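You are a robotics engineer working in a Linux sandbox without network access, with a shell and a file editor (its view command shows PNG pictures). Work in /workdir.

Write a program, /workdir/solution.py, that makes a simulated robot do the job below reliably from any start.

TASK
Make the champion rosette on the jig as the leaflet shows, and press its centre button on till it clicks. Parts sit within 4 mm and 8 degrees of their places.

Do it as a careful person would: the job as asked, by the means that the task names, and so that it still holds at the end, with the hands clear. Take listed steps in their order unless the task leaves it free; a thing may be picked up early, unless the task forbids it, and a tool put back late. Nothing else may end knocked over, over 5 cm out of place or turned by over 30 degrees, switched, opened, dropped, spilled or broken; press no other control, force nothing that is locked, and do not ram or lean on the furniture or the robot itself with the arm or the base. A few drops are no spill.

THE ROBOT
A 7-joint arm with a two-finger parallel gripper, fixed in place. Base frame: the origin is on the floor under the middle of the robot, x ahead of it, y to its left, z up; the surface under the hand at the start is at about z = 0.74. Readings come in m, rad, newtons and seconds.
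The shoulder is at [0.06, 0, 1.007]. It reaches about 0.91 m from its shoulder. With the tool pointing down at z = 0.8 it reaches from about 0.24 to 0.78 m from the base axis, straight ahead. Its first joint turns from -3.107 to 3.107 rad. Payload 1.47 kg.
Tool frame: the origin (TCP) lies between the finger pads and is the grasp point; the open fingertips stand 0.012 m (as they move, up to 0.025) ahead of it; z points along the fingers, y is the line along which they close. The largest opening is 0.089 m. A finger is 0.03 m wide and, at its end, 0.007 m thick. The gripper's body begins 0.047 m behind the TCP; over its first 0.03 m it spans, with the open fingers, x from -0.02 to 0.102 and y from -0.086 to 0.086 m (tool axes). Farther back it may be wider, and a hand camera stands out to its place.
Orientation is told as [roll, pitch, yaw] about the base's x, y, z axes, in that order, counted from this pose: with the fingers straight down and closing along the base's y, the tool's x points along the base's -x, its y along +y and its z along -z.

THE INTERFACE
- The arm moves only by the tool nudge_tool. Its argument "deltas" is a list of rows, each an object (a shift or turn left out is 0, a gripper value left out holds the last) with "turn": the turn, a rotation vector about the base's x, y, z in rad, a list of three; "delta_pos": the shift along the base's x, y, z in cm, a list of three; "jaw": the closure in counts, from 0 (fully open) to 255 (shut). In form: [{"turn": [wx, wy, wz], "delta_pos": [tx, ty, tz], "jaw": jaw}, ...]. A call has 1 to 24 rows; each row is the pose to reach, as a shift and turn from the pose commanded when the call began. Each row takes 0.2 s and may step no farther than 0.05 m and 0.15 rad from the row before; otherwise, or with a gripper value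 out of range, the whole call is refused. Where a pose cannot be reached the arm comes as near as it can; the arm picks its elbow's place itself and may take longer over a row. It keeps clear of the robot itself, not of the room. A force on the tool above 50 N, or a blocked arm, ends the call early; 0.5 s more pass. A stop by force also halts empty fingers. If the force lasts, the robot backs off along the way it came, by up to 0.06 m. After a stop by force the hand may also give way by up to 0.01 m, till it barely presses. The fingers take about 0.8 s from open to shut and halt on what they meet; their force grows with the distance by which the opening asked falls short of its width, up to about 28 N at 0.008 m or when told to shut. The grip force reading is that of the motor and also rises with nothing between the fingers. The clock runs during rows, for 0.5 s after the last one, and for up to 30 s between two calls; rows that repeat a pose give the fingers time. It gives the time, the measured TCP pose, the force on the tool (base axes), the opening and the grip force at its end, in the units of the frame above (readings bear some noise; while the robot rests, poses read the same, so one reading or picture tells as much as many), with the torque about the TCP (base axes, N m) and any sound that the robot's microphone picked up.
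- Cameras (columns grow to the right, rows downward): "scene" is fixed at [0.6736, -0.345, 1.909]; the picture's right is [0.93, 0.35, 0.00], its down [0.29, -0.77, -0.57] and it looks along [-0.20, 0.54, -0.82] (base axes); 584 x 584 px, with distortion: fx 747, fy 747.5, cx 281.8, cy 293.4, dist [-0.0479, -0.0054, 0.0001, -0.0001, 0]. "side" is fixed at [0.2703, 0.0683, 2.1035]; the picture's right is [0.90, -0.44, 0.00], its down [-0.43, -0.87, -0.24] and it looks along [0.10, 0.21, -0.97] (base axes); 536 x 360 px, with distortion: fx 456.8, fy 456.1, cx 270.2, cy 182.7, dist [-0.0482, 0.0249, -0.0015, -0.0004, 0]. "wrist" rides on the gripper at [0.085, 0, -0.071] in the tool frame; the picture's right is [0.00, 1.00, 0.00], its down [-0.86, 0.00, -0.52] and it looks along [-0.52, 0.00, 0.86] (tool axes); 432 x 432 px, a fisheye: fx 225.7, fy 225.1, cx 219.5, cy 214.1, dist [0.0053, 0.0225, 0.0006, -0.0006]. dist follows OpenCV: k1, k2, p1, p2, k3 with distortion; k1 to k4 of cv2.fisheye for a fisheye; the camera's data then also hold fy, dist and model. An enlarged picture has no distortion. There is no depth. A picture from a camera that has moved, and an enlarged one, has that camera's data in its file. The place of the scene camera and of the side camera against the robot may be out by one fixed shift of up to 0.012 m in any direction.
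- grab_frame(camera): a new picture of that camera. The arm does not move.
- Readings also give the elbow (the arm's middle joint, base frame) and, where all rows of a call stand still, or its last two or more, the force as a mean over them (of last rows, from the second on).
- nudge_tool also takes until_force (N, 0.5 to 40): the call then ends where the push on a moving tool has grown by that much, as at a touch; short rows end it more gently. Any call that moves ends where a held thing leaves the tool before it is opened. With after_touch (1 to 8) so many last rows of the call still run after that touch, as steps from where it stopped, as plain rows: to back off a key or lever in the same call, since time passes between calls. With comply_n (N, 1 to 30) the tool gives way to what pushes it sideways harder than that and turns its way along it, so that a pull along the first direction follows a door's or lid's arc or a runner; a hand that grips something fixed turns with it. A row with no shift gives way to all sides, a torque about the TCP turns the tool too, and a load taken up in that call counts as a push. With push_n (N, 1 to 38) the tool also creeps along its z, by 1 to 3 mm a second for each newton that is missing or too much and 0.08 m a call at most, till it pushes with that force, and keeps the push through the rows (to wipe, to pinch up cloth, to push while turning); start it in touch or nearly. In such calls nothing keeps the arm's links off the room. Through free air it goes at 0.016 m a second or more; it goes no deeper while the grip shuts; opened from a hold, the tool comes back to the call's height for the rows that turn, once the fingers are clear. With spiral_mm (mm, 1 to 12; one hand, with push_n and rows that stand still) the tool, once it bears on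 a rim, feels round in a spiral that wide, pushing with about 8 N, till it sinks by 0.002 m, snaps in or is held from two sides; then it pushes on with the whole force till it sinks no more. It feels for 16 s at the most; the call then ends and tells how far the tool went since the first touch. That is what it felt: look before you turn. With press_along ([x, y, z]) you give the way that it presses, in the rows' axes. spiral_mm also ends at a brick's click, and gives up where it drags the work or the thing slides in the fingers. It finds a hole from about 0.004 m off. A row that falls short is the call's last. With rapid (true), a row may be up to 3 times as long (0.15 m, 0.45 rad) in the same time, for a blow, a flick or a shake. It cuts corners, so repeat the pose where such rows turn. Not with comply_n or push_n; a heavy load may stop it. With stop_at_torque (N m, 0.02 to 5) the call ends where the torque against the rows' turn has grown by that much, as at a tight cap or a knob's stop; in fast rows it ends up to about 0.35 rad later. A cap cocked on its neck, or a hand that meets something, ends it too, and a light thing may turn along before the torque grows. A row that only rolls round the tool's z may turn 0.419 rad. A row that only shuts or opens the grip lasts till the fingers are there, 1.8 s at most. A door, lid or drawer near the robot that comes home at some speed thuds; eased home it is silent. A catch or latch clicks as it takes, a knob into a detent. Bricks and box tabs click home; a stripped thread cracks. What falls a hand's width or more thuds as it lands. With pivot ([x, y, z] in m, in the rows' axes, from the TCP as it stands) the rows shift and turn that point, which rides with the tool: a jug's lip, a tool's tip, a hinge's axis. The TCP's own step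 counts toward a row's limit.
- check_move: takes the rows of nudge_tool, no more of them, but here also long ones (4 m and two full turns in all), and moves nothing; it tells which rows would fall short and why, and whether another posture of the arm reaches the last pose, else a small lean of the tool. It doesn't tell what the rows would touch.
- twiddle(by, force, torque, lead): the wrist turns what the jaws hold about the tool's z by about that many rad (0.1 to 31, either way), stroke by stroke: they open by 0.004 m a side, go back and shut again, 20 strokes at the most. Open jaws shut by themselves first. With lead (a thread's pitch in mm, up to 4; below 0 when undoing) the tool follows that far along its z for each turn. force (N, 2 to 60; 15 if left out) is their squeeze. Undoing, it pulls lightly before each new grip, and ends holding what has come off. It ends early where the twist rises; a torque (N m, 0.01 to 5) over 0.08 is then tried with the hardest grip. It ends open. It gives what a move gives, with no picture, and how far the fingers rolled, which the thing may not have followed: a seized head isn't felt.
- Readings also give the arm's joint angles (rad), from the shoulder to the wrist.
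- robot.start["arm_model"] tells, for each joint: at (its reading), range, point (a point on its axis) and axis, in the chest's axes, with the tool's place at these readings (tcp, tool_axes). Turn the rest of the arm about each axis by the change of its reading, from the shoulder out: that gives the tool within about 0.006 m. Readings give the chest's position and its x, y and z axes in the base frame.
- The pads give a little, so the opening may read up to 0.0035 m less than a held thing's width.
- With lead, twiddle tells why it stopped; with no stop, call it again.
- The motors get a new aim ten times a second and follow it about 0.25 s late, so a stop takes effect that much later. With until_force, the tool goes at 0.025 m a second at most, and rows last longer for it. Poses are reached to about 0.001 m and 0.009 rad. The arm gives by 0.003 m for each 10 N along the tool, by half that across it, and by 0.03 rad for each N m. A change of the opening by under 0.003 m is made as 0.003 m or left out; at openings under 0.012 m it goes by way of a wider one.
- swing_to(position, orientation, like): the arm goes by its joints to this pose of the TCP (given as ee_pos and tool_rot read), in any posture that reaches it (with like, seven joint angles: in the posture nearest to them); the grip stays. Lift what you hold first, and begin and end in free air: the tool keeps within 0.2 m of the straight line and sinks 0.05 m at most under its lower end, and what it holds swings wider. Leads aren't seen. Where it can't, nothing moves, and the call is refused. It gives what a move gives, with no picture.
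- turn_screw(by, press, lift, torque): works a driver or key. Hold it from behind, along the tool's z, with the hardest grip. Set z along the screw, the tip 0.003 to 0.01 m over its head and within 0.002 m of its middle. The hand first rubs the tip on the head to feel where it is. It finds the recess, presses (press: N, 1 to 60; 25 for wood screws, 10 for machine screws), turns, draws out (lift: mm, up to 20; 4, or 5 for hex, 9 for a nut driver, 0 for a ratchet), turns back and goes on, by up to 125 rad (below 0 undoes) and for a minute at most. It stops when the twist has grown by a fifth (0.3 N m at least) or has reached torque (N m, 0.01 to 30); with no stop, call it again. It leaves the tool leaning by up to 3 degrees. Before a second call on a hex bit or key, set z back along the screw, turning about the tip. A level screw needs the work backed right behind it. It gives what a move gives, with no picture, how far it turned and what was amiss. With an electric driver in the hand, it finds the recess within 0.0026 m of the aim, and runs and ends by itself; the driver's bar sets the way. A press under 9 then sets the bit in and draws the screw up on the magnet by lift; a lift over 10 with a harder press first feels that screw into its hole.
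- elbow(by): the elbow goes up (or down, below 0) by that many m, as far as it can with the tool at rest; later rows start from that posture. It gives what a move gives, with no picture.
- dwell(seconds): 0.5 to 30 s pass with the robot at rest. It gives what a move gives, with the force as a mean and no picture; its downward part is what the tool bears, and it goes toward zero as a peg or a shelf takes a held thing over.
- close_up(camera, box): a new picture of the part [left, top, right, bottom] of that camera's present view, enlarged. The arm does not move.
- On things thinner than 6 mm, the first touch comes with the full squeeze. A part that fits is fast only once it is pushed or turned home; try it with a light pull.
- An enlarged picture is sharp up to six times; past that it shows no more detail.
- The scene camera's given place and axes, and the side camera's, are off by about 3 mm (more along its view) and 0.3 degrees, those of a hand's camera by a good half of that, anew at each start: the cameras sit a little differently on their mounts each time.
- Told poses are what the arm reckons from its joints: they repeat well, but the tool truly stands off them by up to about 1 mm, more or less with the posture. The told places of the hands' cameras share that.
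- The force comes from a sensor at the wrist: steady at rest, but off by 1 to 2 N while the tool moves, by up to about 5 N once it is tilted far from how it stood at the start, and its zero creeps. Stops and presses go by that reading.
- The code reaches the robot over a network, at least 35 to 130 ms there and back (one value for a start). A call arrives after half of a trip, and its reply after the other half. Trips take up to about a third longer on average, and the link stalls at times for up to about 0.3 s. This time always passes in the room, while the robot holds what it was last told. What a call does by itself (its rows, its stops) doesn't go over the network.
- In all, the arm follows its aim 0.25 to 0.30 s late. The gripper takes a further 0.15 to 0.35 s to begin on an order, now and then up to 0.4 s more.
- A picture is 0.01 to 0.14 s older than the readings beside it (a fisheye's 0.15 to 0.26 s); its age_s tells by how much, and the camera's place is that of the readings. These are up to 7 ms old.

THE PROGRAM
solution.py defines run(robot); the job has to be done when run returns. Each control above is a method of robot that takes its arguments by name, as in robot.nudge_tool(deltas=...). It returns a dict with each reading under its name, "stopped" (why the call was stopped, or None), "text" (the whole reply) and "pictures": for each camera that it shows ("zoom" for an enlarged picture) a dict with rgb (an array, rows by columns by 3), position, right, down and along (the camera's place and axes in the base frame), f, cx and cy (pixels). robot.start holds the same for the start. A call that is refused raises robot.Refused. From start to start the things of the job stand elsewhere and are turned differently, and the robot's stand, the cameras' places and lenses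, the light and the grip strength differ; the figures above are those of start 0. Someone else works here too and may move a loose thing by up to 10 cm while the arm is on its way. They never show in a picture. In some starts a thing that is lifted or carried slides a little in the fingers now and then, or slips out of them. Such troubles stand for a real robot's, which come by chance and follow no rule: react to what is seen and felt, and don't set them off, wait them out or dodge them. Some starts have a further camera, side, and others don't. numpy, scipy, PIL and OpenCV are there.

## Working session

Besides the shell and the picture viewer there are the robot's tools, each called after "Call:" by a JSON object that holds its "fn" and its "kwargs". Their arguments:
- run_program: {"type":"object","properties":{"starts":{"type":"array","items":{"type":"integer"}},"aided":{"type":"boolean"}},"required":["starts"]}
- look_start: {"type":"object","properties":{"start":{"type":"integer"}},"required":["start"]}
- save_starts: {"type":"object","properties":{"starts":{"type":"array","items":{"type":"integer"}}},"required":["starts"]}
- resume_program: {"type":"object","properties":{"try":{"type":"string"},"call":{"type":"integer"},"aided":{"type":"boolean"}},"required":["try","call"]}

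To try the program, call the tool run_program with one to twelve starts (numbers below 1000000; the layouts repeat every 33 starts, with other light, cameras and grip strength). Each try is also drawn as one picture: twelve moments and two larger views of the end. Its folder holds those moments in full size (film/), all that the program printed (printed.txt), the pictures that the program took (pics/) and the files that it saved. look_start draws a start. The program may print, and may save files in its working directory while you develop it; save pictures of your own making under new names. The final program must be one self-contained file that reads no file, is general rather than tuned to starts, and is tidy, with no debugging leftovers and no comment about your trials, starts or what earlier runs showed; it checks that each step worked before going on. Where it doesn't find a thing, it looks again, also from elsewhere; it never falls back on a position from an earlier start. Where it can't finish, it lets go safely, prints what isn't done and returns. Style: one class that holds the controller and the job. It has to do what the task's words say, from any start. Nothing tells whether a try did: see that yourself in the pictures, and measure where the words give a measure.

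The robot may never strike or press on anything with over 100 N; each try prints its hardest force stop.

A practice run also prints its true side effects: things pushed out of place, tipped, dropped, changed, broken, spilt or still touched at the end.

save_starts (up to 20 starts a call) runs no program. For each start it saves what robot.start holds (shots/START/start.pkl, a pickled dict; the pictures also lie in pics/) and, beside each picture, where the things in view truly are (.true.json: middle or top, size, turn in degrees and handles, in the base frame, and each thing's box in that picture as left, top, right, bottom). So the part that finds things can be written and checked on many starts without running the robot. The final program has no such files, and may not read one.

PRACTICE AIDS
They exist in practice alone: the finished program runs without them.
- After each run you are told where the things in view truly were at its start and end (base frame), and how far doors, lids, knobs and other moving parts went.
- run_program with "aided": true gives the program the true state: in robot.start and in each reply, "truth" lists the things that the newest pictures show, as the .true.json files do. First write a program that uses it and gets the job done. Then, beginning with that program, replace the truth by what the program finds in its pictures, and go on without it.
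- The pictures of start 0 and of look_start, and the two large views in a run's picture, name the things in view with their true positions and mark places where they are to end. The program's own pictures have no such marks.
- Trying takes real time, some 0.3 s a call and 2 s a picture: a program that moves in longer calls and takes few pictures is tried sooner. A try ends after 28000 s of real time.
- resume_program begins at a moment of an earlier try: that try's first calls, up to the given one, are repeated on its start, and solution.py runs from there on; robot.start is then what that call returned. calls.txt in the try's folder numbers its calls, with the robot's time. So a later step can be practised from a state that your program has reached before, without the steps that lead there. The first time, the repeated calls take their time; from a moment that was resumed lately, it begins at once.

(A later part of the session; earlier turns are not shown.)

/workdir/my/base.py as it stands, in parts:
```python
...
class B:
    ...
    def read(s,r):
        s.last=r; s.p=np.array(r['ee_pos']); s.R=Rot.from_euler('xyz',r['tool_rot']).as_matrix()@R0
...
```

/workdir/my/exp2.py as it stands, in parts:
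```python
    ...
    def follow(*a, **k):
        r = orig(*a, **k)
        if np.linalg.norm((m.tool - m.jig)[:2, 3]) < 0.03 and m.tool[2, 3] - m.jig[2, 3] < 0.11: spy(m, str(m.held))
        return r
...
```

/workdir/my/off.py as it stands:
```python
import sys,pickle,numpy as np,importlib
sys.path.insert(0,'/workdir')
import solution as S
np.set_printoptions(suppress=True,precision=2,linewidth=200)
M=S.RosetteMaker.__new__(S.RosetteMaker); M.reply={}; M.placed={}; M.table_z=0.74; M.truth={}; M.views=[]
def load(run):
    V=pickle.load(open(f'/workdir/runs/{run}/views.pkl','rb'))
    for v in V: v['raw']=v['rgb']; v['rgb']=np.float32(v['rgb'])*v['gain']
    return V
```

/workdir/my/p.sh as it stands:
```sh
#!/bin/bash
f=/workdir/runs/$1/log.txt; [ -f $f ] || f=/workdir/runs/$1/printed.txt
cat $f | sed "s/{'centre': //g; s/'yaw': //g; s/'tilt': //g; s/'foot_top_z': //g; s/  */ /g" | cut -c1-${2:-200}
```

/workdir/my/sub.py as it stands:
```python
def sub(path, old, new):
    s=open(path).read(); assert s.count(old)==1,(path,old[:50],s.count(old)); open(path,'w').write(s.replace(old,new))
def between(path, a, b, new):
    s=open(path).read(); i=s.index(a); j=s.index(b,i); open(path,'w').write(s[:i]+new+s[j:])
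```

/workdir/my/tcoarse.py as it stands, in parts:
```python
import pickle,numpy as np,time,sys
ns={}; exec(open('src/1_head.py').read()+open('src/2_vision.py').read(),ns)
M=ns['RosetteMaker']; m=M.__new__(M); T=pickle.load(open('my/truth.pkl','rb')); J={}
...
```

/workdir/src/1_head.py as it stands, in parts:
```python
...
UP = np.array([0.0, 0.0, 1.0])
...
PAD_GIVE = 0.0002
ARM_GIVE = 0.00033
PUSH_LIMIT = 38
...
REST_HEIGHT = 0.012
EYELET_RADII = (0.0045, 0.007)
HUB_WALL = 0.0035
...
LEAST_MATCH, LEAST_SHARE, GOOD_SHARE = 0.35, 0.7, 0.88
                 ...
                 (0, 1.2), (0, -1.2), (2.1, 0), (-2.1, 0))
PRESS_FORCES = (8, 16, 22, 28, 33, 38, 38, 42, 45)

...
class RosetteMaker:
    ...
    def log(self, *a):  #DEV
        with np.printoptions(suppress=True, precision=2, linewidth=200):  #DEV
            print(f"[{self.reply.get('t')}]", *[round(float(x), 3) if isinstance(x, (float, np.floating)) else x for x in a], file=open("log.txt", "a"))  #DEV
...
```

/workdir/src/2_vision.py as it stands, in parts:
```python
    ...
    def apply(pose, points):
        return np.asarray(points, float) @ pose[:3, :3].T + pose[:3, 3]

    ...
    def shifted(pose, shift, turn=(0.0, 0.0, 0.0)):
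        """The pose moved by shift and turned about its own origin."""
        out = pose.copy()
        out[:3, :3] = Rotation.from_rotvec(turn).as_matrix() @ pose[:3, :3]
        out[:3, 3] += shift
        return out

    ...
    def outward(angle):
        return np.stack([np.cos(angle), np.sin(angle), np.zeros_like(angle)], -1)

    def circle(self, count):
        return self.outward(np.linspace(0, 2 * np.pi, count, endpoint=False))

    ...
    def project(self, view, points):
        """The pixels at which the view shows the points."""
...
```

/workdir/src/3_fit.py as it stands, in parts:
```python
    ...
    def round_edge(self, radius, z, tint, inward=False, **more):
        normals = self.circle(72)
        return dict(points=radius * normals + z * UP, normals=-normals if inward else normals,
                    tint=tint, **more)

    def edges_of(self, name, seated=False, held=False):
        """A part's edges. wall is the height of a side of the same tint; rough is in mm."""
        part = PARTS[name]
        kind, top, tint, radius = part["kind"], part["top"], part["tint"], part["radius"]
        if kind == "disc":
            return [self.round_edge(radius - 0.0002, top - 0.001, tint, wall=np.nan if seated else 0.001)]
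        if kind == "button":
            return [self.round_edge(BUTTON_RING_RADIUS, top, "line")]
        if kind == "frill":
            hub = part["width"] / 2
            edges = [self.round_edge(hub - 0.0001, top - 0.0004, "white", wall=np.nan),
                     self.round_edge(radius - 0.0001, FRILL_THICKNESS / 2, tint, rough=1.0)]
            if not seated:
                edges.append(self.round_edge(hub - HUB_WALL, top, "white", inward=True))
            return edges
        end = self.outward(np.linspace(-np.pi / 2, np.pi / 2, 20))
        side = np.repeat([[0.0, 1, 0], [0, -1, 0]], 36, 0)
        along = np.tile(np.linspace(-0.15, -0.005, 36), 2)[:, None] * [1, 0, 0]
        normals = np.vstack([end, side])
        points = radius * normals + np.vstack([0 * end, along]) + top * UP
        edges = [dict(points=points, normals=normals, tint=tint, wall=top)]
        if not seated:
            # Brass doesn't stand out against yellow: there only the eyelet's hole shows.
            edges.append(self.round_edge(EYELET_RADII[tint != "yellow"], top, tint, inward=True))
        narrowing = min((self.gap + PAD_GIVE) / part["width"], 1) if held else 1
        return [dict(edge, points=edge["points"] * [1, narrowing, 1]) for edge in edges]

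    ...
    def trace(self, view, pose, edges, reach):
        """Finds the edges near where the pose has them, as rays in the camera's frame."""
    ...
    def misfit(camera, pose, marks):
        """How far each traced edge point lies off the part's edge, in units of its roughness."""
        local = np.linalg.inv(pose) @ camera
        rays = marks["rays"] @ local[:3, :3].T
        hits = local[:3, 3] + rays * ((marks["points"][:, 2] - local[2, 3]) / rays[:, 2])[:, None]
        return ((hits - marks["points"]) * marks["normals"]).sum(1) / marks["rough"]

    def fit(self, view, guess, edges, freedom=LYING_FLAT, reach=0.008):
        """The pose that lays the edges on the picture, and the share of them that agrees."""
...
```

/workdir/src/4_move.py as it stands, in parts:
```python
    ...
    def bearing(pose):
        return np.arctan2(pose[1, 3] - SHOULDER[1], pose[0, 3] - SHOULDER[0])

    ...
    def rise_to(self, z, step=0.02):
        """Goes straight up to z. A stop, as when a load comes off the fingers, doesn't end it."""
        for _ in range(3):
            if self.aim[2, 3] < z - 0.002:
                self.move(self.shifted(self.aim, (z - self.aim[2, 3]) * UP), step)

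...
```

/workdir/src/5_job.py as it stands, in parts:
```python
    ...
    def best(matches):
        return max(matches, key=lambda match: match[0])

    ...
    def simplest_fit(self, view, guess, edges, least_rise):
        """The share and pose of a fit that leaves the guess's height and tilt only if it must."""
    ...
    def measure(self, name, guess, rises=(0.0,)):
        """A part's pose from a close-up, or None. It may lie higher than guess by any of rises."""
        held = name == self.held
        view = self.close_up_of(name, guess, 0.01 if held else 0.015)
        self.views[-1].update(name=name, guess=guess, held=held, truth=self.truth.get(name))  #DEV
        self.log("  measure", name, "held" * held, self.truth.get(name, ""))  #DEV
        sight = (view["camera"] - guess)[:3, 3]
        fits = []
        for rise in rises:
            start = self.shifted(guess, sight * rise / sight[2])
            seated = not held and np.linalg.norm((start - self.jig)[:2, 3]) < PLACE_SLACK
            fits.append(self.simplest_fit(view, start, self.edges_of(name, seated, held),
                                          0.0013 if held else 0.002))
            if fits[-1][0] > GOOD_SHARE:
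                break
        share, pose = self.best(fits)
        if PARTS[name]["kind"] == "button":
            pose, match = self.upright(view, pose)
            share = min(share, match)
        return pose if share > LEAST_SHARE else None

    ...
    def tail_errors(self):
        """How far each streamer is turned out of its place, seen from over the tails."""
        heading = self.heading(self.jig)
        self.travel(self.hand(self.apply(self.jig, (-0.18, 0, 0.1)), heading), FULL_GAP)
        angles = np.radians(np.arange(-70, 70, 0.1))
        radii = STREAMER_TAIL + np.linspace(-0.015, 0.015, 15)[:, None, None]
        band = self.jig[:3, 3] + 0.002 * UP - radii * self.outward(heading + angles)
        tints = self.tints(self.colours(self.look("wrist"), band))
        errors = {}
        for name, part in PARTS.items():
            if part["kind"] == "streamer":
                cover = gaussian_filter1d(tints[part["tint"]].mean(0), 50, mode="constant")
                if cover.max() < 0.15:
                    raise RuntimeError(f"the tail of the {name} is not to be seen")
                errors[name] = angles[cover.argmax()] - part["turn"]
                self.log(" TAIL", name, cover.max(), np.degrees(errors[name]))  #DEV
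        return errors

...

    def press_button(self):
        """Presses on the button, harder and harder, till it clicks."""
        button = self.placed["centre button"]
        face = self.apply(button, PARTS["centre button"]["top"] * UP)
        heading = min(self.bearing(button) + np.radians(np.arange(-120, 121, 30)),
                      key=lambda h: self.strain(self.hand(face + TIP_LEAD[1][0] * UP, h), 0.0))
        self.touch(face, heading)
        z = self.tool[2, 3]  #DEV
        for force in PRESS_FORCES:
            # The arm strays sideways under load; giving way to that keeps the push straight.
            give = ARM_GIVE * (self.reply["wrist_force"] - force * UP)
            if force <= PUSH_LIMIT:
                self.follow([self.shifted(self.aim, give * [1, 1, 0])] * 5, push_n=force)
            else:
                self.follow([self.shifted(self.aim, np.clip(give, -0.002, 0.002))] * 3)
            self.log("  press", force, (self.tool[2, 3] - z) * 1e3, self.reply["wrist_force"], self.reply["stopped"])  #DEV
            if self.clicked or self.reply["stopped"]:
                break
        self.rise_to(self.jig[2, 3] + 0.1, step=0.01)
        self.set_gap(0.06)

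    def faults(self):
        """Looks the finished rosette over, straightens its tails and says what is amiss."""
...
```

View /workdir/my/a.png

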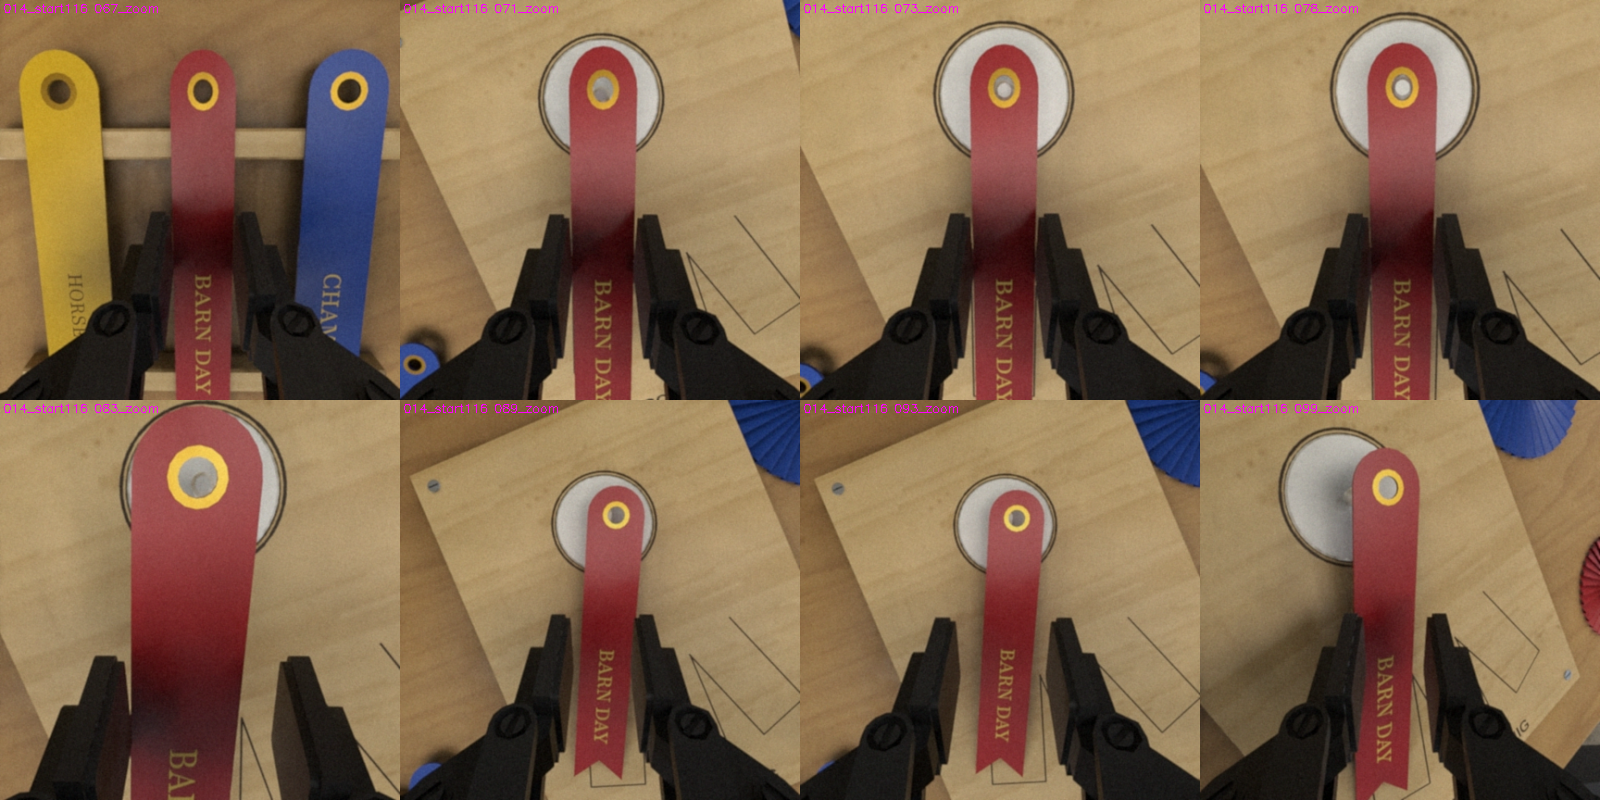

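```bash
cd /workdir && my/p.sh 014_start122 130 | sed -n '/PLACE yellow frill/,$p' | grep -v "^\[[0-9.]*\] tilted" | head -64;  my/p.sh 014_start122 130 | sed -n '/SETBACK/,$p' | grep -v " fit \|TAIL" | head -50; my/p.sh 014_start122 130 | sed -n '/SETBACK/,$p' | grep TAIL | awk '{printf "%s ", $NF} NR%3==0{print ""}'
```

```text
[482.1] PLACE yellow frill [ 0.09 -0.18 -0.04 -0. 0. -16.02]
[484.3] TAIL red streamer 0.323 -12.9
[484.3] TAIL yellow streamer 0.81 -23.6
[484.3] TAIL blue streamer 0.576 -22.9
[497.2] DRAG blue streamer -18.25 [-0.2, 0.6, 2.7]
[500.3] TAIL red streamer 0.302 -0.0
[500.3] TAIL yellow streamer 0.802 -11.2
[500.3] TAIL blue streamer 0.608 -9.9
[509.7] DRAG blue streamer -5.6 [-1.5, 0.0, 4.4]
[512.8] TAIL red streamer 0.317 4.8
[512.8] TAIL yellow streamer 0.743 -6.9
[512.8] TAIL blue streamer 0.626 -5.2
[512.8] centre button spotted 0.763 [725.53 77.45 740.5 ]
[516.9] near 0.623 [1.5 1.5 0. ]
[516.9] measure centre button [0.727, 0.08, 0.747], -139.0, 0, [0.74, 0.753]}
[516.9] fit 1.0 [ 0.32 -0.68 -0.06 -0. -0.01 0. ] 1.0 [-0.41 0.03 -0.67]
[524.8] take gap 41.6 18.6 [-0.5, -0.3, -0.3] lean 0.007 turn -30.0 short [-0.24 -0.17 0.41] 
[524.8] measure centre button held [0.727, 0.079, 0.747], -139.0, 0, [0.74, 0.754]}
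[524.8] fit 1.0 [-0.35 -0.28 -0.15 -0. -0.01 -0. ] 1.0 [-0.57 -0.28 -0.63]
[530.2] measure centre button held [0.503, 0.359, 0.803], -45.0, 0, [0.796, 0.81]}
[530.2] fit 1.0 [-0.11 -0.03 -0.14 0. -0.01 -0. ] 1.0 [-0.51 -0.24 -0.56]
[532.3] measure centre button held [0.503, 0.359, 0.79], -45.0, 0, [0.784, 0.797]}
[532.3] fit 1.0 [ 0.48 -0.22 -0.16 0.01 -0.01 0. ] 1.0 [-0.63 -0.3 -0.69]
[536.3] tap centre button [-0.14 -0.04 -0.62] [-0.5, 0.0, 0.3] True [ 1.21 0.53 -0. ]
[537.1] measure centre button held [0.502, 0.36, 0.789], -45.0, 1, [0.782, 0.796]}
[537.1] fit 1.0 [-0.92 -0.06 -0.03 -0. -0.01 -0. ] 1.0 [-0.13 -0.06 -0.14]
[540.7] tap centre button [ 0.09 -0.68 -0.65] [-0.6, -0.2, 0.5] True [-0.33 -0.73 0. ]
[541.5] measure centre button held [0.504, 0.361, 0.789], -45.0, 1, [0.782, 0.796]}
[541.5] fit 1.0 [ 0.4 -0.12 -0.08 -0. -0.01 0. ] 1.0 [-0.3 -0.14 -0.33]
[545.1] tap centre button [-0.01 0.17 -0.72] [-0.7, -0.3, -0.2] True [-0.35 -1.2 0. ]
[546.0] measure centre button held [0.502, 0.36, 0.789], -45.0, 1, [0.782, 0.796]}
[546.0] fit 1.0 [-0.19 0.4 -0.08 -0. -0. -0. ] 1.0 [-0.31 -0.15 -0.34]
[549.7] tap centre button [-0.37 -0.42 -1.2 ] [-0.3, 0.2, -0.3] True [-0.88 0.2 -0. ]
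[550.5] measure centre button held [0.503, 0.36, 0.789], -45.0, 1, [0.782, 0.797]}
[550.5] fit 1.0 [ 0.31 -0.15 -0.07 -0. -0. 0. ] 1.0 [-0.25 -0.12 -0.28]
[554.2] tap centre button [-0.45 0.13 -0.77] [-0.2, 0.2, -0.2] True [-0.53 -0.49 0. ]
[555.0] measure centre button held [0.503, 0.359, 0.789], -45.0, 1, [0.782, 0.796]}
[555.0] fit 1.0 [-0.38 -0.18 -0.06 -0. -0. 0. ] 1.0 [-0.21 -0.11 -0.24]
[558.7] tap centre button [ 0.59 -0.12 -1.53] [-0.2, 0.0, 0.2] True [-0.23 0.03 -0. ]
[559.6] measure centre button held [0.504, 0.361, 0.79], -45.0, 1, [0.783, 0.797]}
[559.6] fit 1.0 [-0.49 -0.15 0.01 -0. 0. 0. ] 1.0 [0.03 0.01 0.03]
[563.3] tap centre button [ 0.5 0.08 -0.95] [-0.3, 0.3, 0.5] True [ 0.91 -0.69 -0. ]
[564.1] measure centre button held [0.502, 0.361, 0.79], -45.0, 1, [0.782, 0.797]}
[564.1] fit 1.0 [ 0.54 0.26 -0.04 -0. 0. 0. ] 1.0 [-0.15 -0.07 -0.17]
[567.8] tap centre button [ 0.38 -0.31 -1.07] [-0.8, -0.1, 0.3] True [ 1.19 0.39 -0. ]
[568.6] measure centre button held [0.504, 0.362, 0.79], -45.0, 1, [0.783, 0.797]}
[568.6] fit 1.0 [-0.28 -0.3 0.09 -0.01 0.01 0. ] 1.0 [0.32 0.15 0.35]
[572.2] tap centre button [ 0.12 -0.07 -0.69] [-0.4, 0.1, 0.1] True [ 0.67 -1.08 -0. ]
[573.1] measure centre button held [0.502, 0.359, 0.789], -45.0, 1, [0.782, 0.796]}
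[573.1] fit 1.0 [ 0.05 0.24 0.06 -0.01 0.01 0. ] 1.0 [0.23 0.11 0.26]
[576.8] tap centre button [ 0.36 -0.35 -1.21] [-0.5, -0.2, 0.2] True [ 0.07 0.07 -0. ]
[577.6] measure centre button held [0.503, 0.362, 0.79], -45.0, 1, [0.783, 0.797]}
[577.6] fit 1.0 [ 0.74 -0.01 -0.01 -0.01 0.01 -0. ] 1.0 [-0.05 -0.02 -0.05]
[581.5] tap centre button [ 0.76 -0.29 -0.92] [-0.4, 0.0, 0.0] True [ 0.02 -1.13 -0. ]
[582.4] measure centre button held [0.503, 0.359, 0.79], -45.0, 1, [0.783, 0.797]}
[582.4] fit 1.0 [-0.17 0.15 -0.05 -0.01 0.01 -0. ] 1.0 [-0.21 -0.1 -0.23]
[586.0] tap centre button [ 0.07 -0.04 -0.88] [-0.5, 0.2, -0.1] True [ 1.14 -0.21 -0. ]
[586.8] measure centre button held [0.504, 0.36, 0.789], -45.0, 1, [0.782, 0.796]}
[586.8] fit 1.0 [-0.27 -0.24 0.03 -0.01 0.01 0. ] 1.0 [0.08 0.04 0.1 ]
[590.7] tap centre button [ 0.46 -0.2 -0.96] [-0.4, 0.2, 0.0] True [ 1.2 -0.12 -0. ]
[591.5] measure centre button held [0.502, 0.359, 0.79], -45.0, 1, [0.783, 0.797]}
[591.5] fit 1.0 [ 0.11 0.12 0.02 -0.01 0.01 -0. ] 1.0 [0.07 0.03 0.08]
[595.1] tap centre button [ 0.7 -0.01 -0.83] [-0.4, 0.3, -0.1] True [ 0.77 -0.72 -0. ]
[595.9] measure centre button held [0.501, 0.361, 0.789], -45.0, 0, [0.782, 0.796]}
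[609.5] SETBACK centre button the centre button would not go on
[623.1] lowered [ 0.01 -0.15 -0.17 -0.12 0.11 0.06] [0.0, 0.2, 0.0] False
[626.1] measure centre button [0.727, 0.079, 0.747], -139.0, 0, [0.74, 0.753]}
[626.1] PLACE centre button [ -39.41 -358.16 -33.63 -0.01 -0.01 -93.82]
[633.6] take gap 41.6 18.6 [-0.3, -0.2, -0.1] lean 0.013 turn -30.0 short [0.39 0.1 0.67] 
[633.6] measure centre button held [0.727, 0.08, 0.747], -139.0, 0, [0.74, 0.754]}
[639.0] measure centre button held [0.503, 0.36, 0.801], -44.0, 1, [0.794, 0.808]}
[640.8] measure centre button held [0.503, 0.36, 0.79], -45.0, 1, [0.783, 0.797]}
[644.8] tap centre button [ 0.1 0.36 -1.18] [-0.4, 0.0, 0.4] True [ 0.02 0.48 -0. ]
[645.6] measure centre button held [0.503, 0.361, 0.789], -45.0, 1, [0.782, 0.796]}
[649.2] tap centre button [ 0.43 -0.68 -0.9 ] [-0.2, -0.1, 0.2] True [ 0.64 -0.67 -0. ]
[650.0] measure centre button held [0.504, 0.361, 0.79], -45.0, 0, [0.783, 0.797]}
[653.8] tap centre button [-0.04 0.16 -1.05] [-0.1, 0.2, 0.1] True [ 0.46 0.24 -0. ]
[654.6] measure centre button held [0.502, 0.36, 0.789], -45.0, 0, [0.783, 0.796]}
[658.2] tap centre button [ 0.13 -0.18 -1.21] [-0.1, 0.0, 0.0] True [-0.36 -0.38 0. ]
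[659.1] measure centre button held [0.502, 0.361, 0.79], -45.0, 1, [0.782, 0.797]}
[662.9] tap centre button [ 0.17 -0.08 -0.83] [-0.4, 0.2, -0.4] True [ 1.12 -0.7 -0. ]
[663.7] measure centre button held [0.503, 0.36, 0.789], -45.0, 1, [0.782, 0.796]}
[667.2] tap centre button [ 0.24 -0.2 -0.77] [-0.2, -0.3, 0.3] True [-0.17 -0.53 0. ]
[668.0] measure centre button held [0.504, 0.36, 0.789], -45.0, 1, [0.782, 0.796]}
[671.9] tap centre button [-0.12 0.54 -1.19] [0.1, 0.0, 0.2] True [ 0.32 0.97 -0. ]
[672.7] measure centre button held [0.502, 0.36, 0.789], -45.0, 2, [0.782, 0.797]}
[676.3] tap centre button [ 0.11 0. -0.79] [-0.4, 0.2, 0.1] True [-0.07 -0.59 0. ]
[677.1] measure centre button held [0.504, 0.362, 0.789], -45.0, 1, [0.782, 0.797]}
[680.8] tap centre button [ 0.62 -0.04 -1.13] [0.0, 0.1, -0.1] True [ 0.54 0.91 -0. ]
[681.6] measure centre button held [0.502, 0.36, 0.789], -45.0, 1, [0.782, 0.797]}
[685.3] tap centre button [-0.21 0.26 -1.09] [-0.2, 0.0, 0.1] True [ 0.88 -0.12 -0. ]
[686.1] measure centre button held [0.502, 0.361, 0.79], -45.0, 0, [0.783, 0.796]}
[689.8] tap centre button [ 0.26 -0.23 -1.12] [0.0, 0.1, 0.0] True [-0.26 0.62 -0. ]
[690.6] measure centre button held [0.503, 0.359, 0.789], -45.0, 1, [0.782, 0.796]}
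[694.2] tap centre button [ 0.39 0.06 -0.57] [-0.4, 0.3, 0.1] True [ 1.14 -0.82 -0. ]
[695.0] measure centre button held [0.503, 0.361, 0.789], -45.0, 0, [0.782, 0.796]}
[698.6] tap centre button [ 0.29 0.07 -0.74] [-0.3, -0.1, 0.1] True [ 0.1 -0.52 -0. ]
[699.5] measure centre button held [0.502, 0.359, 0.789], -45.0, 1, [0.782, 0.796]}
[703.1] tap centre button [-0.04 0.01 -1.14] [-0.2, 0.0, 0.0] True [ 0.07 0.15 -0. ]
[703.9] measure centre button held [0.502, 0.36, 0.789], -45.0, 1, [0.782, 0.797]}
[707.5] tap centre button [ 0.02 0.34 -0.61] [0.0, 0.1, 0.0] True [-0.45 0.07 -0. ]
[708.3] measure centre button held [0.504, 0.359, 0.789], -45.0, 2, [0.781, 0.796]}
[712.2] tap centre button [ 0.17 -0.26 -0.67] [-0.1, 0.2, 0.4] True [ 1.14 0.95 -0. ]
[713.0] measure centre button held [0.503, 0.362, 0.789], -45.0, 1, [0.782, 0.796]}
[717.5] tap centre button [ 0.31 -0.08 -3.82] [-0.4, 0.0, -0.2] True [-0.01 -1.1 0. ]
[717.5] measure centre button held [0.502, 0.358, 0.782], -45.0, 1, [0.775, 0.79]}
[717.5] STARTED centre button (-2.1, 0)
[718.9] lowered [-0.87 0.03 1.86 -0.38 -0.23 0.24] [-0.3, 1.5, -0.2] True
[722.0] measure centre button [0.502, 0.36, 0.781], -41.0, 0, [0.774, 0.787]}
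[722.0] PLACE centre button [-0.34 -0.2 0.02 -0. -0. 4. ]
[729.3] press 8 -0.8 [-2.6, -1.6, 8.8] None
[730.9] press 16 -1.0 [-4.2, -3.4, 16.3] None
[732.5] press 22 -1.3 [-3.7, -3.5, 22.8] None
[734.1] EXTRA {'heard': 'snap'}
5.3 -6.6 -5.2 
```

```bash
cd /workdir && my/p.sh 014_start122 130 | sed -n '1,/PLACE yellow frill/p' | grep -E "calib|fan|PLACE|STARTED|TAIL|lowered|take" ; my/p.sh 014_start122 70 | sed -n '1,/PLACE yellow frill/p' | grep " tap " | cut -d' ' -f3-8 | tr '\n' ';'; echo; for s in 106 108 109 110 112 113 116 120 121 122 123 124; do echo "== $s $(my/p.sh 014_start$s | grep calib | sed 's/.*\] \[//')";  my/p.sh 014_start$s | grep STARTED | sed 's/.*(/(/' | tr '\n' ' '; echo; done
```

```text
[37.9] calib 7 [ 85.16 0.14 -71.3 -0.33 0.7 -1.23] [-0.03 -0.78 0.06 0.23 -0.17 0.45] rms 0.336 jig [503.03 359.95 756.5 ]
[37.9] fan 0.879 [ 0.06 0.06 -0.03 -0. -0.02 -0.68] 44.816
[47.7] take gap 7.6 22.8 [0.0, 0.0, 0.0] lean 0.014 turn -0.0 short [-1.01 0.5 0.05] 
[59.7] STARTED backing disc (0, 0)
[61.1] lowered [-0.01 0.14 0.23 -0.03 -0.06 -0.21] [-1.3, -0.6, 2.6] False
[64.1] PLACE backing disc [ 0.23 -0.14 -0.02 -0. -0. -44.21]
[78.0] take gap 24.8 2.9 [0.0, 0.2, 1.6] lean 0.003 turn -10.662 short [-0.35 0.25 0.94] 
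[89.7] STARTED red streamer (0, 0)
[92.7] lowered [-0.1 0.09 8.51 0.05 0.08 0.1 ] [-0.3, 0.0, 0.1] False
[95.9] PLACE red streamer [ 0.42 -0.32 -0.02 0. -0. 0.17]
[110.1] take gap 25.1 2.9 [0.0, 0.5, 1.5] lean 0.002 turn -16.897 short [-0.3 0.17 0.41] 
[122.3] STARTED yellow streamer (0, 0)
[125.2] lowered [ 0.46 -0.22 8.79 -0.12 0.18 -0.01] [-0.1, 0.1, 0.0] False
[128.0] PLACE yellow streamer [ 0.39 -0.62 -0.04 0. -0.01 0.07]
[142.0] take gap 25.1 1.6 [-0.2, 0.1, 0.9] lean 0.002 turn -4.142 short [-0.64 -0.12 0.22] 
[153.7] STARTED blue streamer (0, 0)
[156.1] lowered [-0.21 0.33 7.96 0.11 -0.03 0.28] [-0.2, 0.0, 0.0] False
[159.2] PLACE blue streamer [-0.29 0.28 -0.04 0. -0.01 0.36]
[161.0] TAIL red streamer 0.644 0.6
[161.0] TAIL yellow streamer 0.585 -0.3
[161.0] TAIL blue streamer 0.815 62.4
[190.1] TAIL red streamer 0.459 -8.3
[190.1] TAIL yellow streamer 0.819 -17.0
[190.1] TAIL blue streamer 0.807 62.5
[218.3] TAIL red streamer 0.391 -9.4
[218.3] TAIL yellow streamer 0.818 -20.4
[218.3] TAIL blue streamer 0.815 62.4
[247.4] TAIL red streamer 0.386 -9.5
[247.4] TAIL yellow streamer 0.825 -21.0
[247.4] TAIL blue streamer 0.808 62.5
[276.1] TAIL red streamer 0.384 -9.1
[276.1] TAIL yellow streamer 0.823 -20.8
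[276.1] TAIL blue streamer 0.798 62.5
[304.6] TAIL red streamer 0.38 -9.2
[304.6] TAIL yellow streamer 0.824 -20.8
[304.6] TAIL blue streamer 0.807 62.5
[334.3] TAIL red streamer 0.385 -9.7
[334.3] TAIL yellow streamer 0.826 -21.1
[334.3] TAIL blue streamer 0.809 62.5
[363.7] TAIL red streamer 0.382 -9.9
[363.7] TAIL yellow streamer 0.823 -21.5
[363.7] TAIL blue streamer 0.807 62.5
[393.0] TAIL red streamer 0.382 -9.9
[393.0] TAIL yellow streamer 0.823 -21.5
[393.0] TAIL blue streamer 0.801 62.5
[404.1] take gap 14.9 13.3 [-0.5, 0.4, 0.0] lean 0.003 turn 0.0 short [ 0.16 -0.18 0.15] 
[414.3] STARTED blue frill (0, 0)
[417.7] lowered [ 0.07 -0.08 -0.39 0.12 0.35 -0.04] [-0.5, 0.4, 0.4] False
[420.7] PLACE blue frill [ 0.4 -0.23 -0.02 0. -0. -21.98]
[431.8] take gap 22.1 9.7 [-1.0, 0.0, 0.1] lean 0.005 turn -0.0 short [ 0.41 -0.33 0.64] 
[443.5] STARTED red frill (0, 0)
[446.1] lowered [ 0.01 -0.24 -0.31 0.31 0.34 -0.04] [-0.7, 0.3, 0.5] False
[449.1] PLACE red frill [ 0.43 -0.47 -0.03 -0. 0. -5.02]
[460.4] take gap 31.7 16.5 [-0.8, 0.3, 0.1] lean 16.047 turn 0.0 short [ 0.56 -0.59 0.52] 
[476.9] STARTED yellow frill (0.7, 0)
[479.1] lowered [ 0.05 0.05 -0.54 0.05 -0.2 -0.32] [-1.4, 0.4, 1.2] False
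[482.1] PLACE yellow frill [ 0.09 -0.18 -0.04 -0. 0. -16.02]
backing disc [ 0.22 0.28 -2.12];red streamer [ 0.17 0.29 -5.1;yellow streamer [ 0.07 0.12 -4.82];blue streamer [ 0.03 0.73 -5.55];blue frill [-0.31 -0.01 -4.5 ];red frill [ 0.4 -0.36 -4.48];yellow frill [ 0.38 0.92 -0.36];yellow frill [ 0.51 0.28 -4.94];
== 106  0.48 0.81 0.55 -0.05 0.1 0.25] rms 0.287 jig [430.86 501.94 755.9 ]
(0, 0) (0, 0) (0, 0) (0, 0) (0, 0) (0, 0) (0, 0) (0, 0) 
== 108  0.02 -1.01 -1.12 0.05 0.27 -0.04] rms 0.258 jig [465.34 466.94 755.7 ]
(0, 0) (0, 0) (0, 0) (0, 0) (0, 0) (0, 0) (0, 0) (0, 0) 
== 109 -0.49 -0.45 -0.57 0.01 0.13 -0.02] rms 0.261 jig [467.07 467.31 756.5 ]
(0, 0) (0, 0) (0, 0) (0, 0) (0, 0) (-0.7, 0) (0, 0) (-0.7, 0) 
== 110  0.47 -0.55 -0.84 -0.26 0.1 -0.03] rms 0.197 jig [467.02 466.98 756.2 ]
(0, 0) (0, 0) (0, 0) (0, 0) (0, 0) (-0.7, 0) (0, 0) (0, 0) 
== 112 -0.03 1.06 0.18 0.27 0.23 0.14] rms 0.267 jig [430.32 572.97 756. ]
(0, 0) (0, 0) (0, 0) (0, 0) (0, 0) (-0.35, -0.6) (0, 0) (0.7, 0) 
== 113 -0.66 -0.75 -2.49 0.27 0.06 -0.07] rms 0.245 jig [467.13 396.04 755.8 ]
(0, 0) (0, 0) (0, 0) (0, 0) (0, 0) (0, 0) (0, 0) (0, 0) 
== 116 -1.01 0.65 3.79 0.18 0.09 -0.1 ] rms 0.16 jig [324.85 466.58 755.5 ]
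(0, 0) (0, 0) 
== 120  0.85 1.44 3.18 0.01 -0.15 0. ] rms 0.289 jig [395.6 537.49 755.7 ]
(0, 0) (0, 0) (0, 0) (0, 0) (0, 0) (-0.7, 0) (0, 0) (0, 0) 
== 121  0.97 -0.28 -1.64 -0.12 -0.1 0.09] rms 0.145 jig [396.73 466.23 755.5 ]
(0, 0) (0, 0) (0, 0) (0, 0) (0, 0) (0, 0) (0, 0) (0, 0) 
== 122 -0.03 -0.78 0.06 0.23 -0.17 0.45] rms 0.336 jig [503.03 359.95 756.5 ]
(0, 0) (0, 0) (0, 0) (0, 0) (0, 0) (0, 0) (0.7, 0) (-2.1, 0) 
== 123 -0.23 -0.16 1.06 -0.22 -0.13 0.03] rms 0.162 jig [396.13 466.4 755.7 ]
(0, 0) (0, 0) (0, 0) (0, 0) (0, 0) (0, 0) (0, 0) (0.7, 0) 
== 124 -0.19 -0.35 -0.03 0. 0.03 0.05] rms 0.33 jig [559.55 200.33 755.8 ]
(0, 0) (0, 0) (0, 0) (0, 0) (0, 0) (0, 0) (0, 0) (0, 0) 
```

```bash
cd /workdir && my/p.sh 014_start122 130 | grep -B2 "PLACE yellow frill"; my/p.sh 014_start109 150 | sed -n '/button spotted/,$p' | grep -v TAIL; for s in 106 108 109 110 112 113 120 121 123 124; do echo "== $s: $(my/p.sh 014_start$s | grep -E "TAIL|DRAG" | awk '/DRAG/{printf "D "; next}{printf "%s ", $NF; if(++n%3==0) printf "| "}')"; done; my/p.sh 014_start110 150 | grep -A3 "yellow streamer spotted"; my/p.sh 014_start106 150 | grep -B5 -A2 SETBACK | cut -c1-120
```

```text
[482.1] measure yellow frill [0.503, 0.359, 0.773], -3.0, 0, [0.767, 0.779]}
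[482.1] fit 1.0 [ 0.14 -0.15 -0.04 -0. 0. -0. ] 1.0 [-0.42 -0.11 -0.97]
[482.1] PLACE yellow frill [ 0.09 -0.18 -0.04 -0. 0. -16.02]
[263.6] centre button spotted 0.772 [787.07 214.81 740.5 ]
[268.4] near 0.702 [1.5 1.5 0. ]
[268.4] measure centre button [0.786, 0.215, 0.747], 160.0, 0, [0.74, 0.753]}
[268.4] fit 1.0 [-1.32 -1.23 -0.02 -0. -0. 0. ] 1.0 [-0.13 -0.02 -0.3 ]
[276.0] take gap 42.0 17.5 [-0.1, 0.2, 0.2] lean 12.033 turn -19.948 short [-0.75 -0.16 -0.13] 
[276.0] measure centre button held [0.786, 0.215, 0.747], 160.0, 0, [0.74, 0.754]}
[276.0] fit 1.0 [ 0.26 0.25 -0.04 0. 0. 0. ] 1.0 [ 0.05 -0.16 -0.25]
[283.0] measure centre button held [0.466, 0.466, 0.803], -46.0, 0, [0.796, 0.81]}
[283.0] fit 1.0 [-0.13 -0.56 -0.01 0. 0. -0. ] 1.0 [ 0.01 -0.03 -0.05]
[285.0] measure centre button held [0.466, 0.466, 0.791], -45.0, 0, [0.784, 0.798]}
[285.0] fit 1.0 [-0.21 -0.09 -0.03 0. -0. 0. ] 1.0 [ 0.03 -0.11 -0.17]
[288.8] tap centre button [ 0.7 -0.44 -0.99] [-0.4, 0.2, 0.7] True [ 1.14 -1.14 -0. ]
[289.6] measure centre button held [0.466, 0.467, 0.789], -45.0, 2, [0.782, 0.796]}
[289.6] fit 1.0 [ 0.47 0.22 -0.04 0. -0. -0. ] 1.0 [ 0.05 -0.17 -0.26]
[293.6] tap centre button [-0.33 0.11 -0.97] [-0.1, 0.1, 0.3] True [ 0.51 1.14 -0. ]
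[294.5] measure centre button held [0.466, 0.466, 0.79], -45.0, 1, [0.783, 0.797]}
[294.5] fit 1.0 [-0.32 -0.33 0.14 -0.02 -0. 0. ] 1.0 [-0.16 0.54 0.85]
[299.0] tap centre button [-0.05 -0.04 -5.17] [-0.4, 0.3, -0.3] False [-0.94 -0.49 0. ]
[299.0] measure centre button held [0.467, 0.466, 0.781], -45.0, 2, [0.774, 0.789]}
[299.0] fit 1.0 [-0.03 0.53 0.02 -0.01 -0. 0. ] 1.0 [-0.03 0.08 0.13]
[299.0] STARTED centre button (-0.7, 0)
[300.5] lowered [0.5 0.6 0.01 0.04 0.01 0.01] [0.1, -0.1, 1.6] False
[303.6] measure centre button [0.467, 0.468, 0.781], -45.0, 0, [0.774, 0.787]}
[303.6] fit 1.0 [ 0.5 0.71 -0.03 0. -0. -0. ] 1.0 [ 0.05 -0.15 -0.36]
[303.6] PLACE centre button [ 0.5 0.71 -0.03 0. -0. -0. ]
[313.0] press 8 -0.4 [-1.3, -0.8, 8.4] None
[314.6] press 16 -0.7 [-2.2, -2.5, 15.5] None
[316.3] press 22 -0.9 [-3.7, -5.0, 22.6] None
[317.9] EXTRA {'heard': 'snap'}
[317.9] press 28 -1.7 [-3.5, -5.2, 27.9] None
[319.2] EXTRA {'stopped': 'stopped in row 5: the held thing left the tool; the commanded pose is now the measured one'}
[322.7] measure centre button [0.466, 0.466, 0.779], -41.0, 0, [0.773, 0.786]}
[322.7] fit 1.0 [-0.67 -0.23 -0.11 -0. -0.01 0. ] 1.0 [-0.7 -0.06 -1.19]
[322.7] PLACE centre button [-0.17 0.48 -0.13 0. -0.01 4. ]
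== 106: 0.2 -0.2 -0.0 | 0.1 -0.1 -0.0 | -0.1 -0.3 -0.2 | 0.1 -0.2 -0.2 | 
== 108: -0.0 -0.6 -0.4 | 0.3 -0.1 0.1 | -0.7 -1.0 -0.6 | 
== 109: 0.7 0.3 0.3 | 0.8 0.4 0.2 | 1.1 0.9 0.8 | 
== 110: 0.1 -0.8 -0.1 | -0.2 -1.2 -0.7 | 0.5 -0.7 0.1 | 
== 112: 0.3 -0.1 0.2 | 1.2 0.7 1.0 | 1.5 0.8 1.1 | 
== 113: -0.0 -0.2 -0.1 | -0.0 -0.3 -0.2 | 0.2 -0.6 -0.3 | 
== 120: 0.3 -0.3 -0.0 | -0.0 -0.4 -0.2 | -0.2 -1.0 -0.7 | 
== 121: 0.1 -0.1 0.6 | 0.4 0.4 0.7 | 0.6 0.2 0.5 | 
== 123: 0.2 0.2 0.4 | 0.1 -0.4 -0.2 | -0.0 -0.3 -0.4 | -0.0 -0.5 -0.6 | 
== 124: 0.5 -0.3 -0.0 | 0.4 -0.2 -0.6 | 0.7 -0.3 -0.4 | 
[97.4] yellow streamer spotted 0.791 [104.85 516.22 752.2 ]
[102.7] yellow streamer spotted 0.837 [181.74 628.78 752.2 ]
[110.2] near 0.95 [-4.29 0.08 -0. ]
[110.2] measure yellow streamer [0.139, 0.57, 0.753], -33.0, 0, [0.752, 0.753]}
[110.2] fit 1.0 [-0.33 0.2 -0.03 -0. 0.01 0.24] 1.0 [-0.06 0.01 -0.46]
[172.9] fit 1.0 [ 0.68 0.57 -0. -0. -0. 0. ] 1.0 [-0.03 -0.02 -0.05]
[180.8] take gap 10.4 0.1 [0.3, -0.1, 0.4] lean 0.001 turn -0.0 short [ 0.36 -0.01 0.63] 
[180.8] measure blue frill held [0.655, 0.363, 0.749], -159.0, 0, [0.74, 0.759]}
[180.8] fit 0.0 [ 0. -0. 0. 0. -0. -0.] 0.188 [1.28 1.66 4.7 ]
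[180.8] tilted 0.17 [ 4.93 9. 13.53 5.34 12.8 0. ]
[180.8] SETBACK blue frill the blue frill is not in the fingers
[184.3] measure blue frill [0.655, 0.363, 0.749], -159.0, 0, [0.74, 0.759]}
[184.3] fit 0.13 [-0.1 1.32 -0. 0. 0. -0. ] 0.13 [-0.03 -0.02 -0.01]
```

```bash
cd /workdir && cat > my/t2.py <<'E'
import sys; sys.path.insert(0,'/workdir/my')
from off import *
import cv2
V=load('014_start116'); out=[]
v=[v for v in V if v['t']==70.4 and v.get('name')][-1]; M.gap=v['gap']
e=M.edges_of(v['name']); p,sh=M.fit(v,v['guess'],e); mk=M.trace(v,p,e,0.002)
im=cv2.resize(np.uint8(v['raw'])[...,::-1],None,fx=2,fy=2)
px=M.project(v,M.apply(v['camera'],mk['rays'])); mis=M.misfit(v['camera'],p,mk)
for q,c,m in zip(px,mk['clear'],mis): cv2.circle(im,tuple(np.int32(q*2+1)),2,(0,255,0) if c and abs(m)<2.5 else (255,0,255),-1)
out.append(im)
V=load('014_start110')
for v in V:
    if 95<v['t']<105 and v.get('model')!='fisheye' and not v.get('name') and len(out)<2: out.append(cv2.resize(np.uint8(v['raw'])[...,::-1],(864,864)))
cv2.imwrite('/workdir/my/a.png',np.hstack(out))
E
python3 my/t2.py
```

```text
(no output)
```

View /workdir/my/a.png

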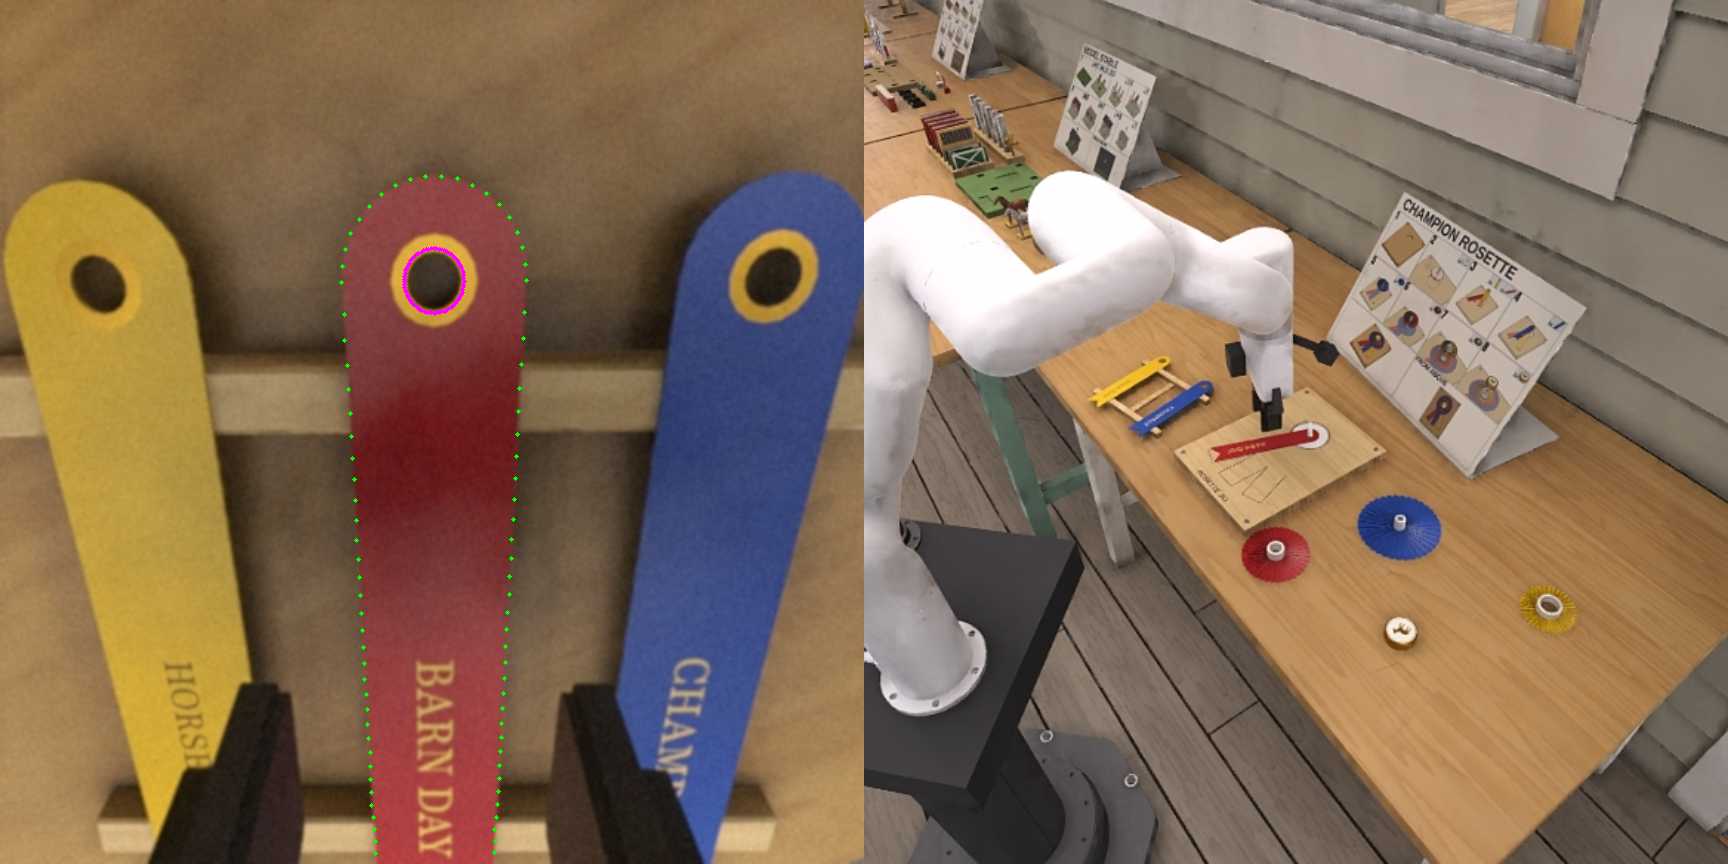

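```bash
cd /workdir && python3 - <<'E'
import sys; sys.path.insert(0,'my')
from sub import *
J='src/5_job.py'; H='src/1_head.py'
sub('src/3_fit.py','''            edges.append(self.round_edge(EYELET_RADII[tint != "yellow"], top, tint, inward=True))
''','''            hole = tint == "yellow"
            edges.append(self.round_edge(HOLE_RADIUS if hole else EYELET_RADIUS, top, "yellow", hole))
''')
sub(H,'EYELET_RADII = (0.0045, 0.007)','HOLE_RADIUS, EYELET_RADIUS = 0.0045, 0.007')
sub(J,'np.arange(-70, 70, 0.1)','np.arange(-48, 48, 0.1)')
sub(J,'''            fits.append(self.simplest_fit(view, start, self.edges_of(name, seated, held),
                                          0.0013 if held else 0.002))
            if fits[-1][0] > GOOD_SHARE:
                break
        share, pose = self.best(fits)
''','''            found = self.simplest_fit(view, start, self.edges_of(name, seated, held),
                                      0.0013 if held else 0.002)
            if found[0] > share + 0.08:
                share, pose = found
            if share > GOOD_SHARE:
                break
''')
sub(J,'''        fits = []
        for rise''','''        share, pose = 0.0, guess
        for rise''')
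between(J,'''        z = self.tool[2, 3]  #DEV
''','''        self.rise_to(self.jig[2, 3] + 0.1, step=0.01)''','''        spot = self.tool[:3, 3]
        for force in PRESS_FORCES:
            if not self.push(spot, force) or self.clicked:
                break
        for force in np.arange(min(force, PUSH_LIMIT) - 6, 1, -6):
            if self.reply["stopped"] or not self.push(spot, force):
                break
''')
sub(J,'''    def press_button(self''','''    def push(self, spot, force):
        """Pushes straight down on a spot, making up for the arm's straying under the load."""
        felt = np.array(self.reply["wrist_force"])
        stray = ARM_STRAY * (force - felt[2]) * self.outward(self.bearing(self.tool))
        aside = (spot - self.tool[:3, 3] + 0.5 * ARM_GIVE * felt) * [1, 1, 0] - stray
        if force <= PUSH_LIMIT:
            self.follow([self.shifted(self.aim, aside)] * 4, push_n=float(force))
        else:
            deeper = min(ARM_GIVE * (force - felt[2]), 0.002)
            self.follow([self.shifted(self.aim, aside - deeper * UP)] * 3)
        self.log("  press", force, (self.tool[:3, 3] - spot) * 1e3, self.reply["wrist_force"], self.reply["stopped"], aside * 1e3)  #DEV
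        return not self.reply["stopped"]

    def press_button(self''')
sub(H,'ARM_GIVE = 0.00033','ARM_GIVE, ARM_STRAY = 0.00033, 0.00022')
sub(H,'PRESS_FORCES = (8, 16, 22, 28, 33, 38, 38, 42, 45)','PRESS_FORCES = (5, 10, 15, 20, 24, 28, 32, 35, 38, 38, 42, 45)')
E
grep -n " 303.6 s" runs/014_start109/calls.txt
cat > my/exp3.py <<'E'
def exp(m):
    m.clicked = False
    m.press_button()
    print(m.faults())
    m.log("AGAIN")
    m.clicked = False
    m.press_button()
    print(m.faults())
    print(open("log.txt").read()[:5000])
E
python3 my/resume.py 014_start109 my/exp3.py
```

```text
230:230 303.6 s nudge_tool
1229 solution.py
```

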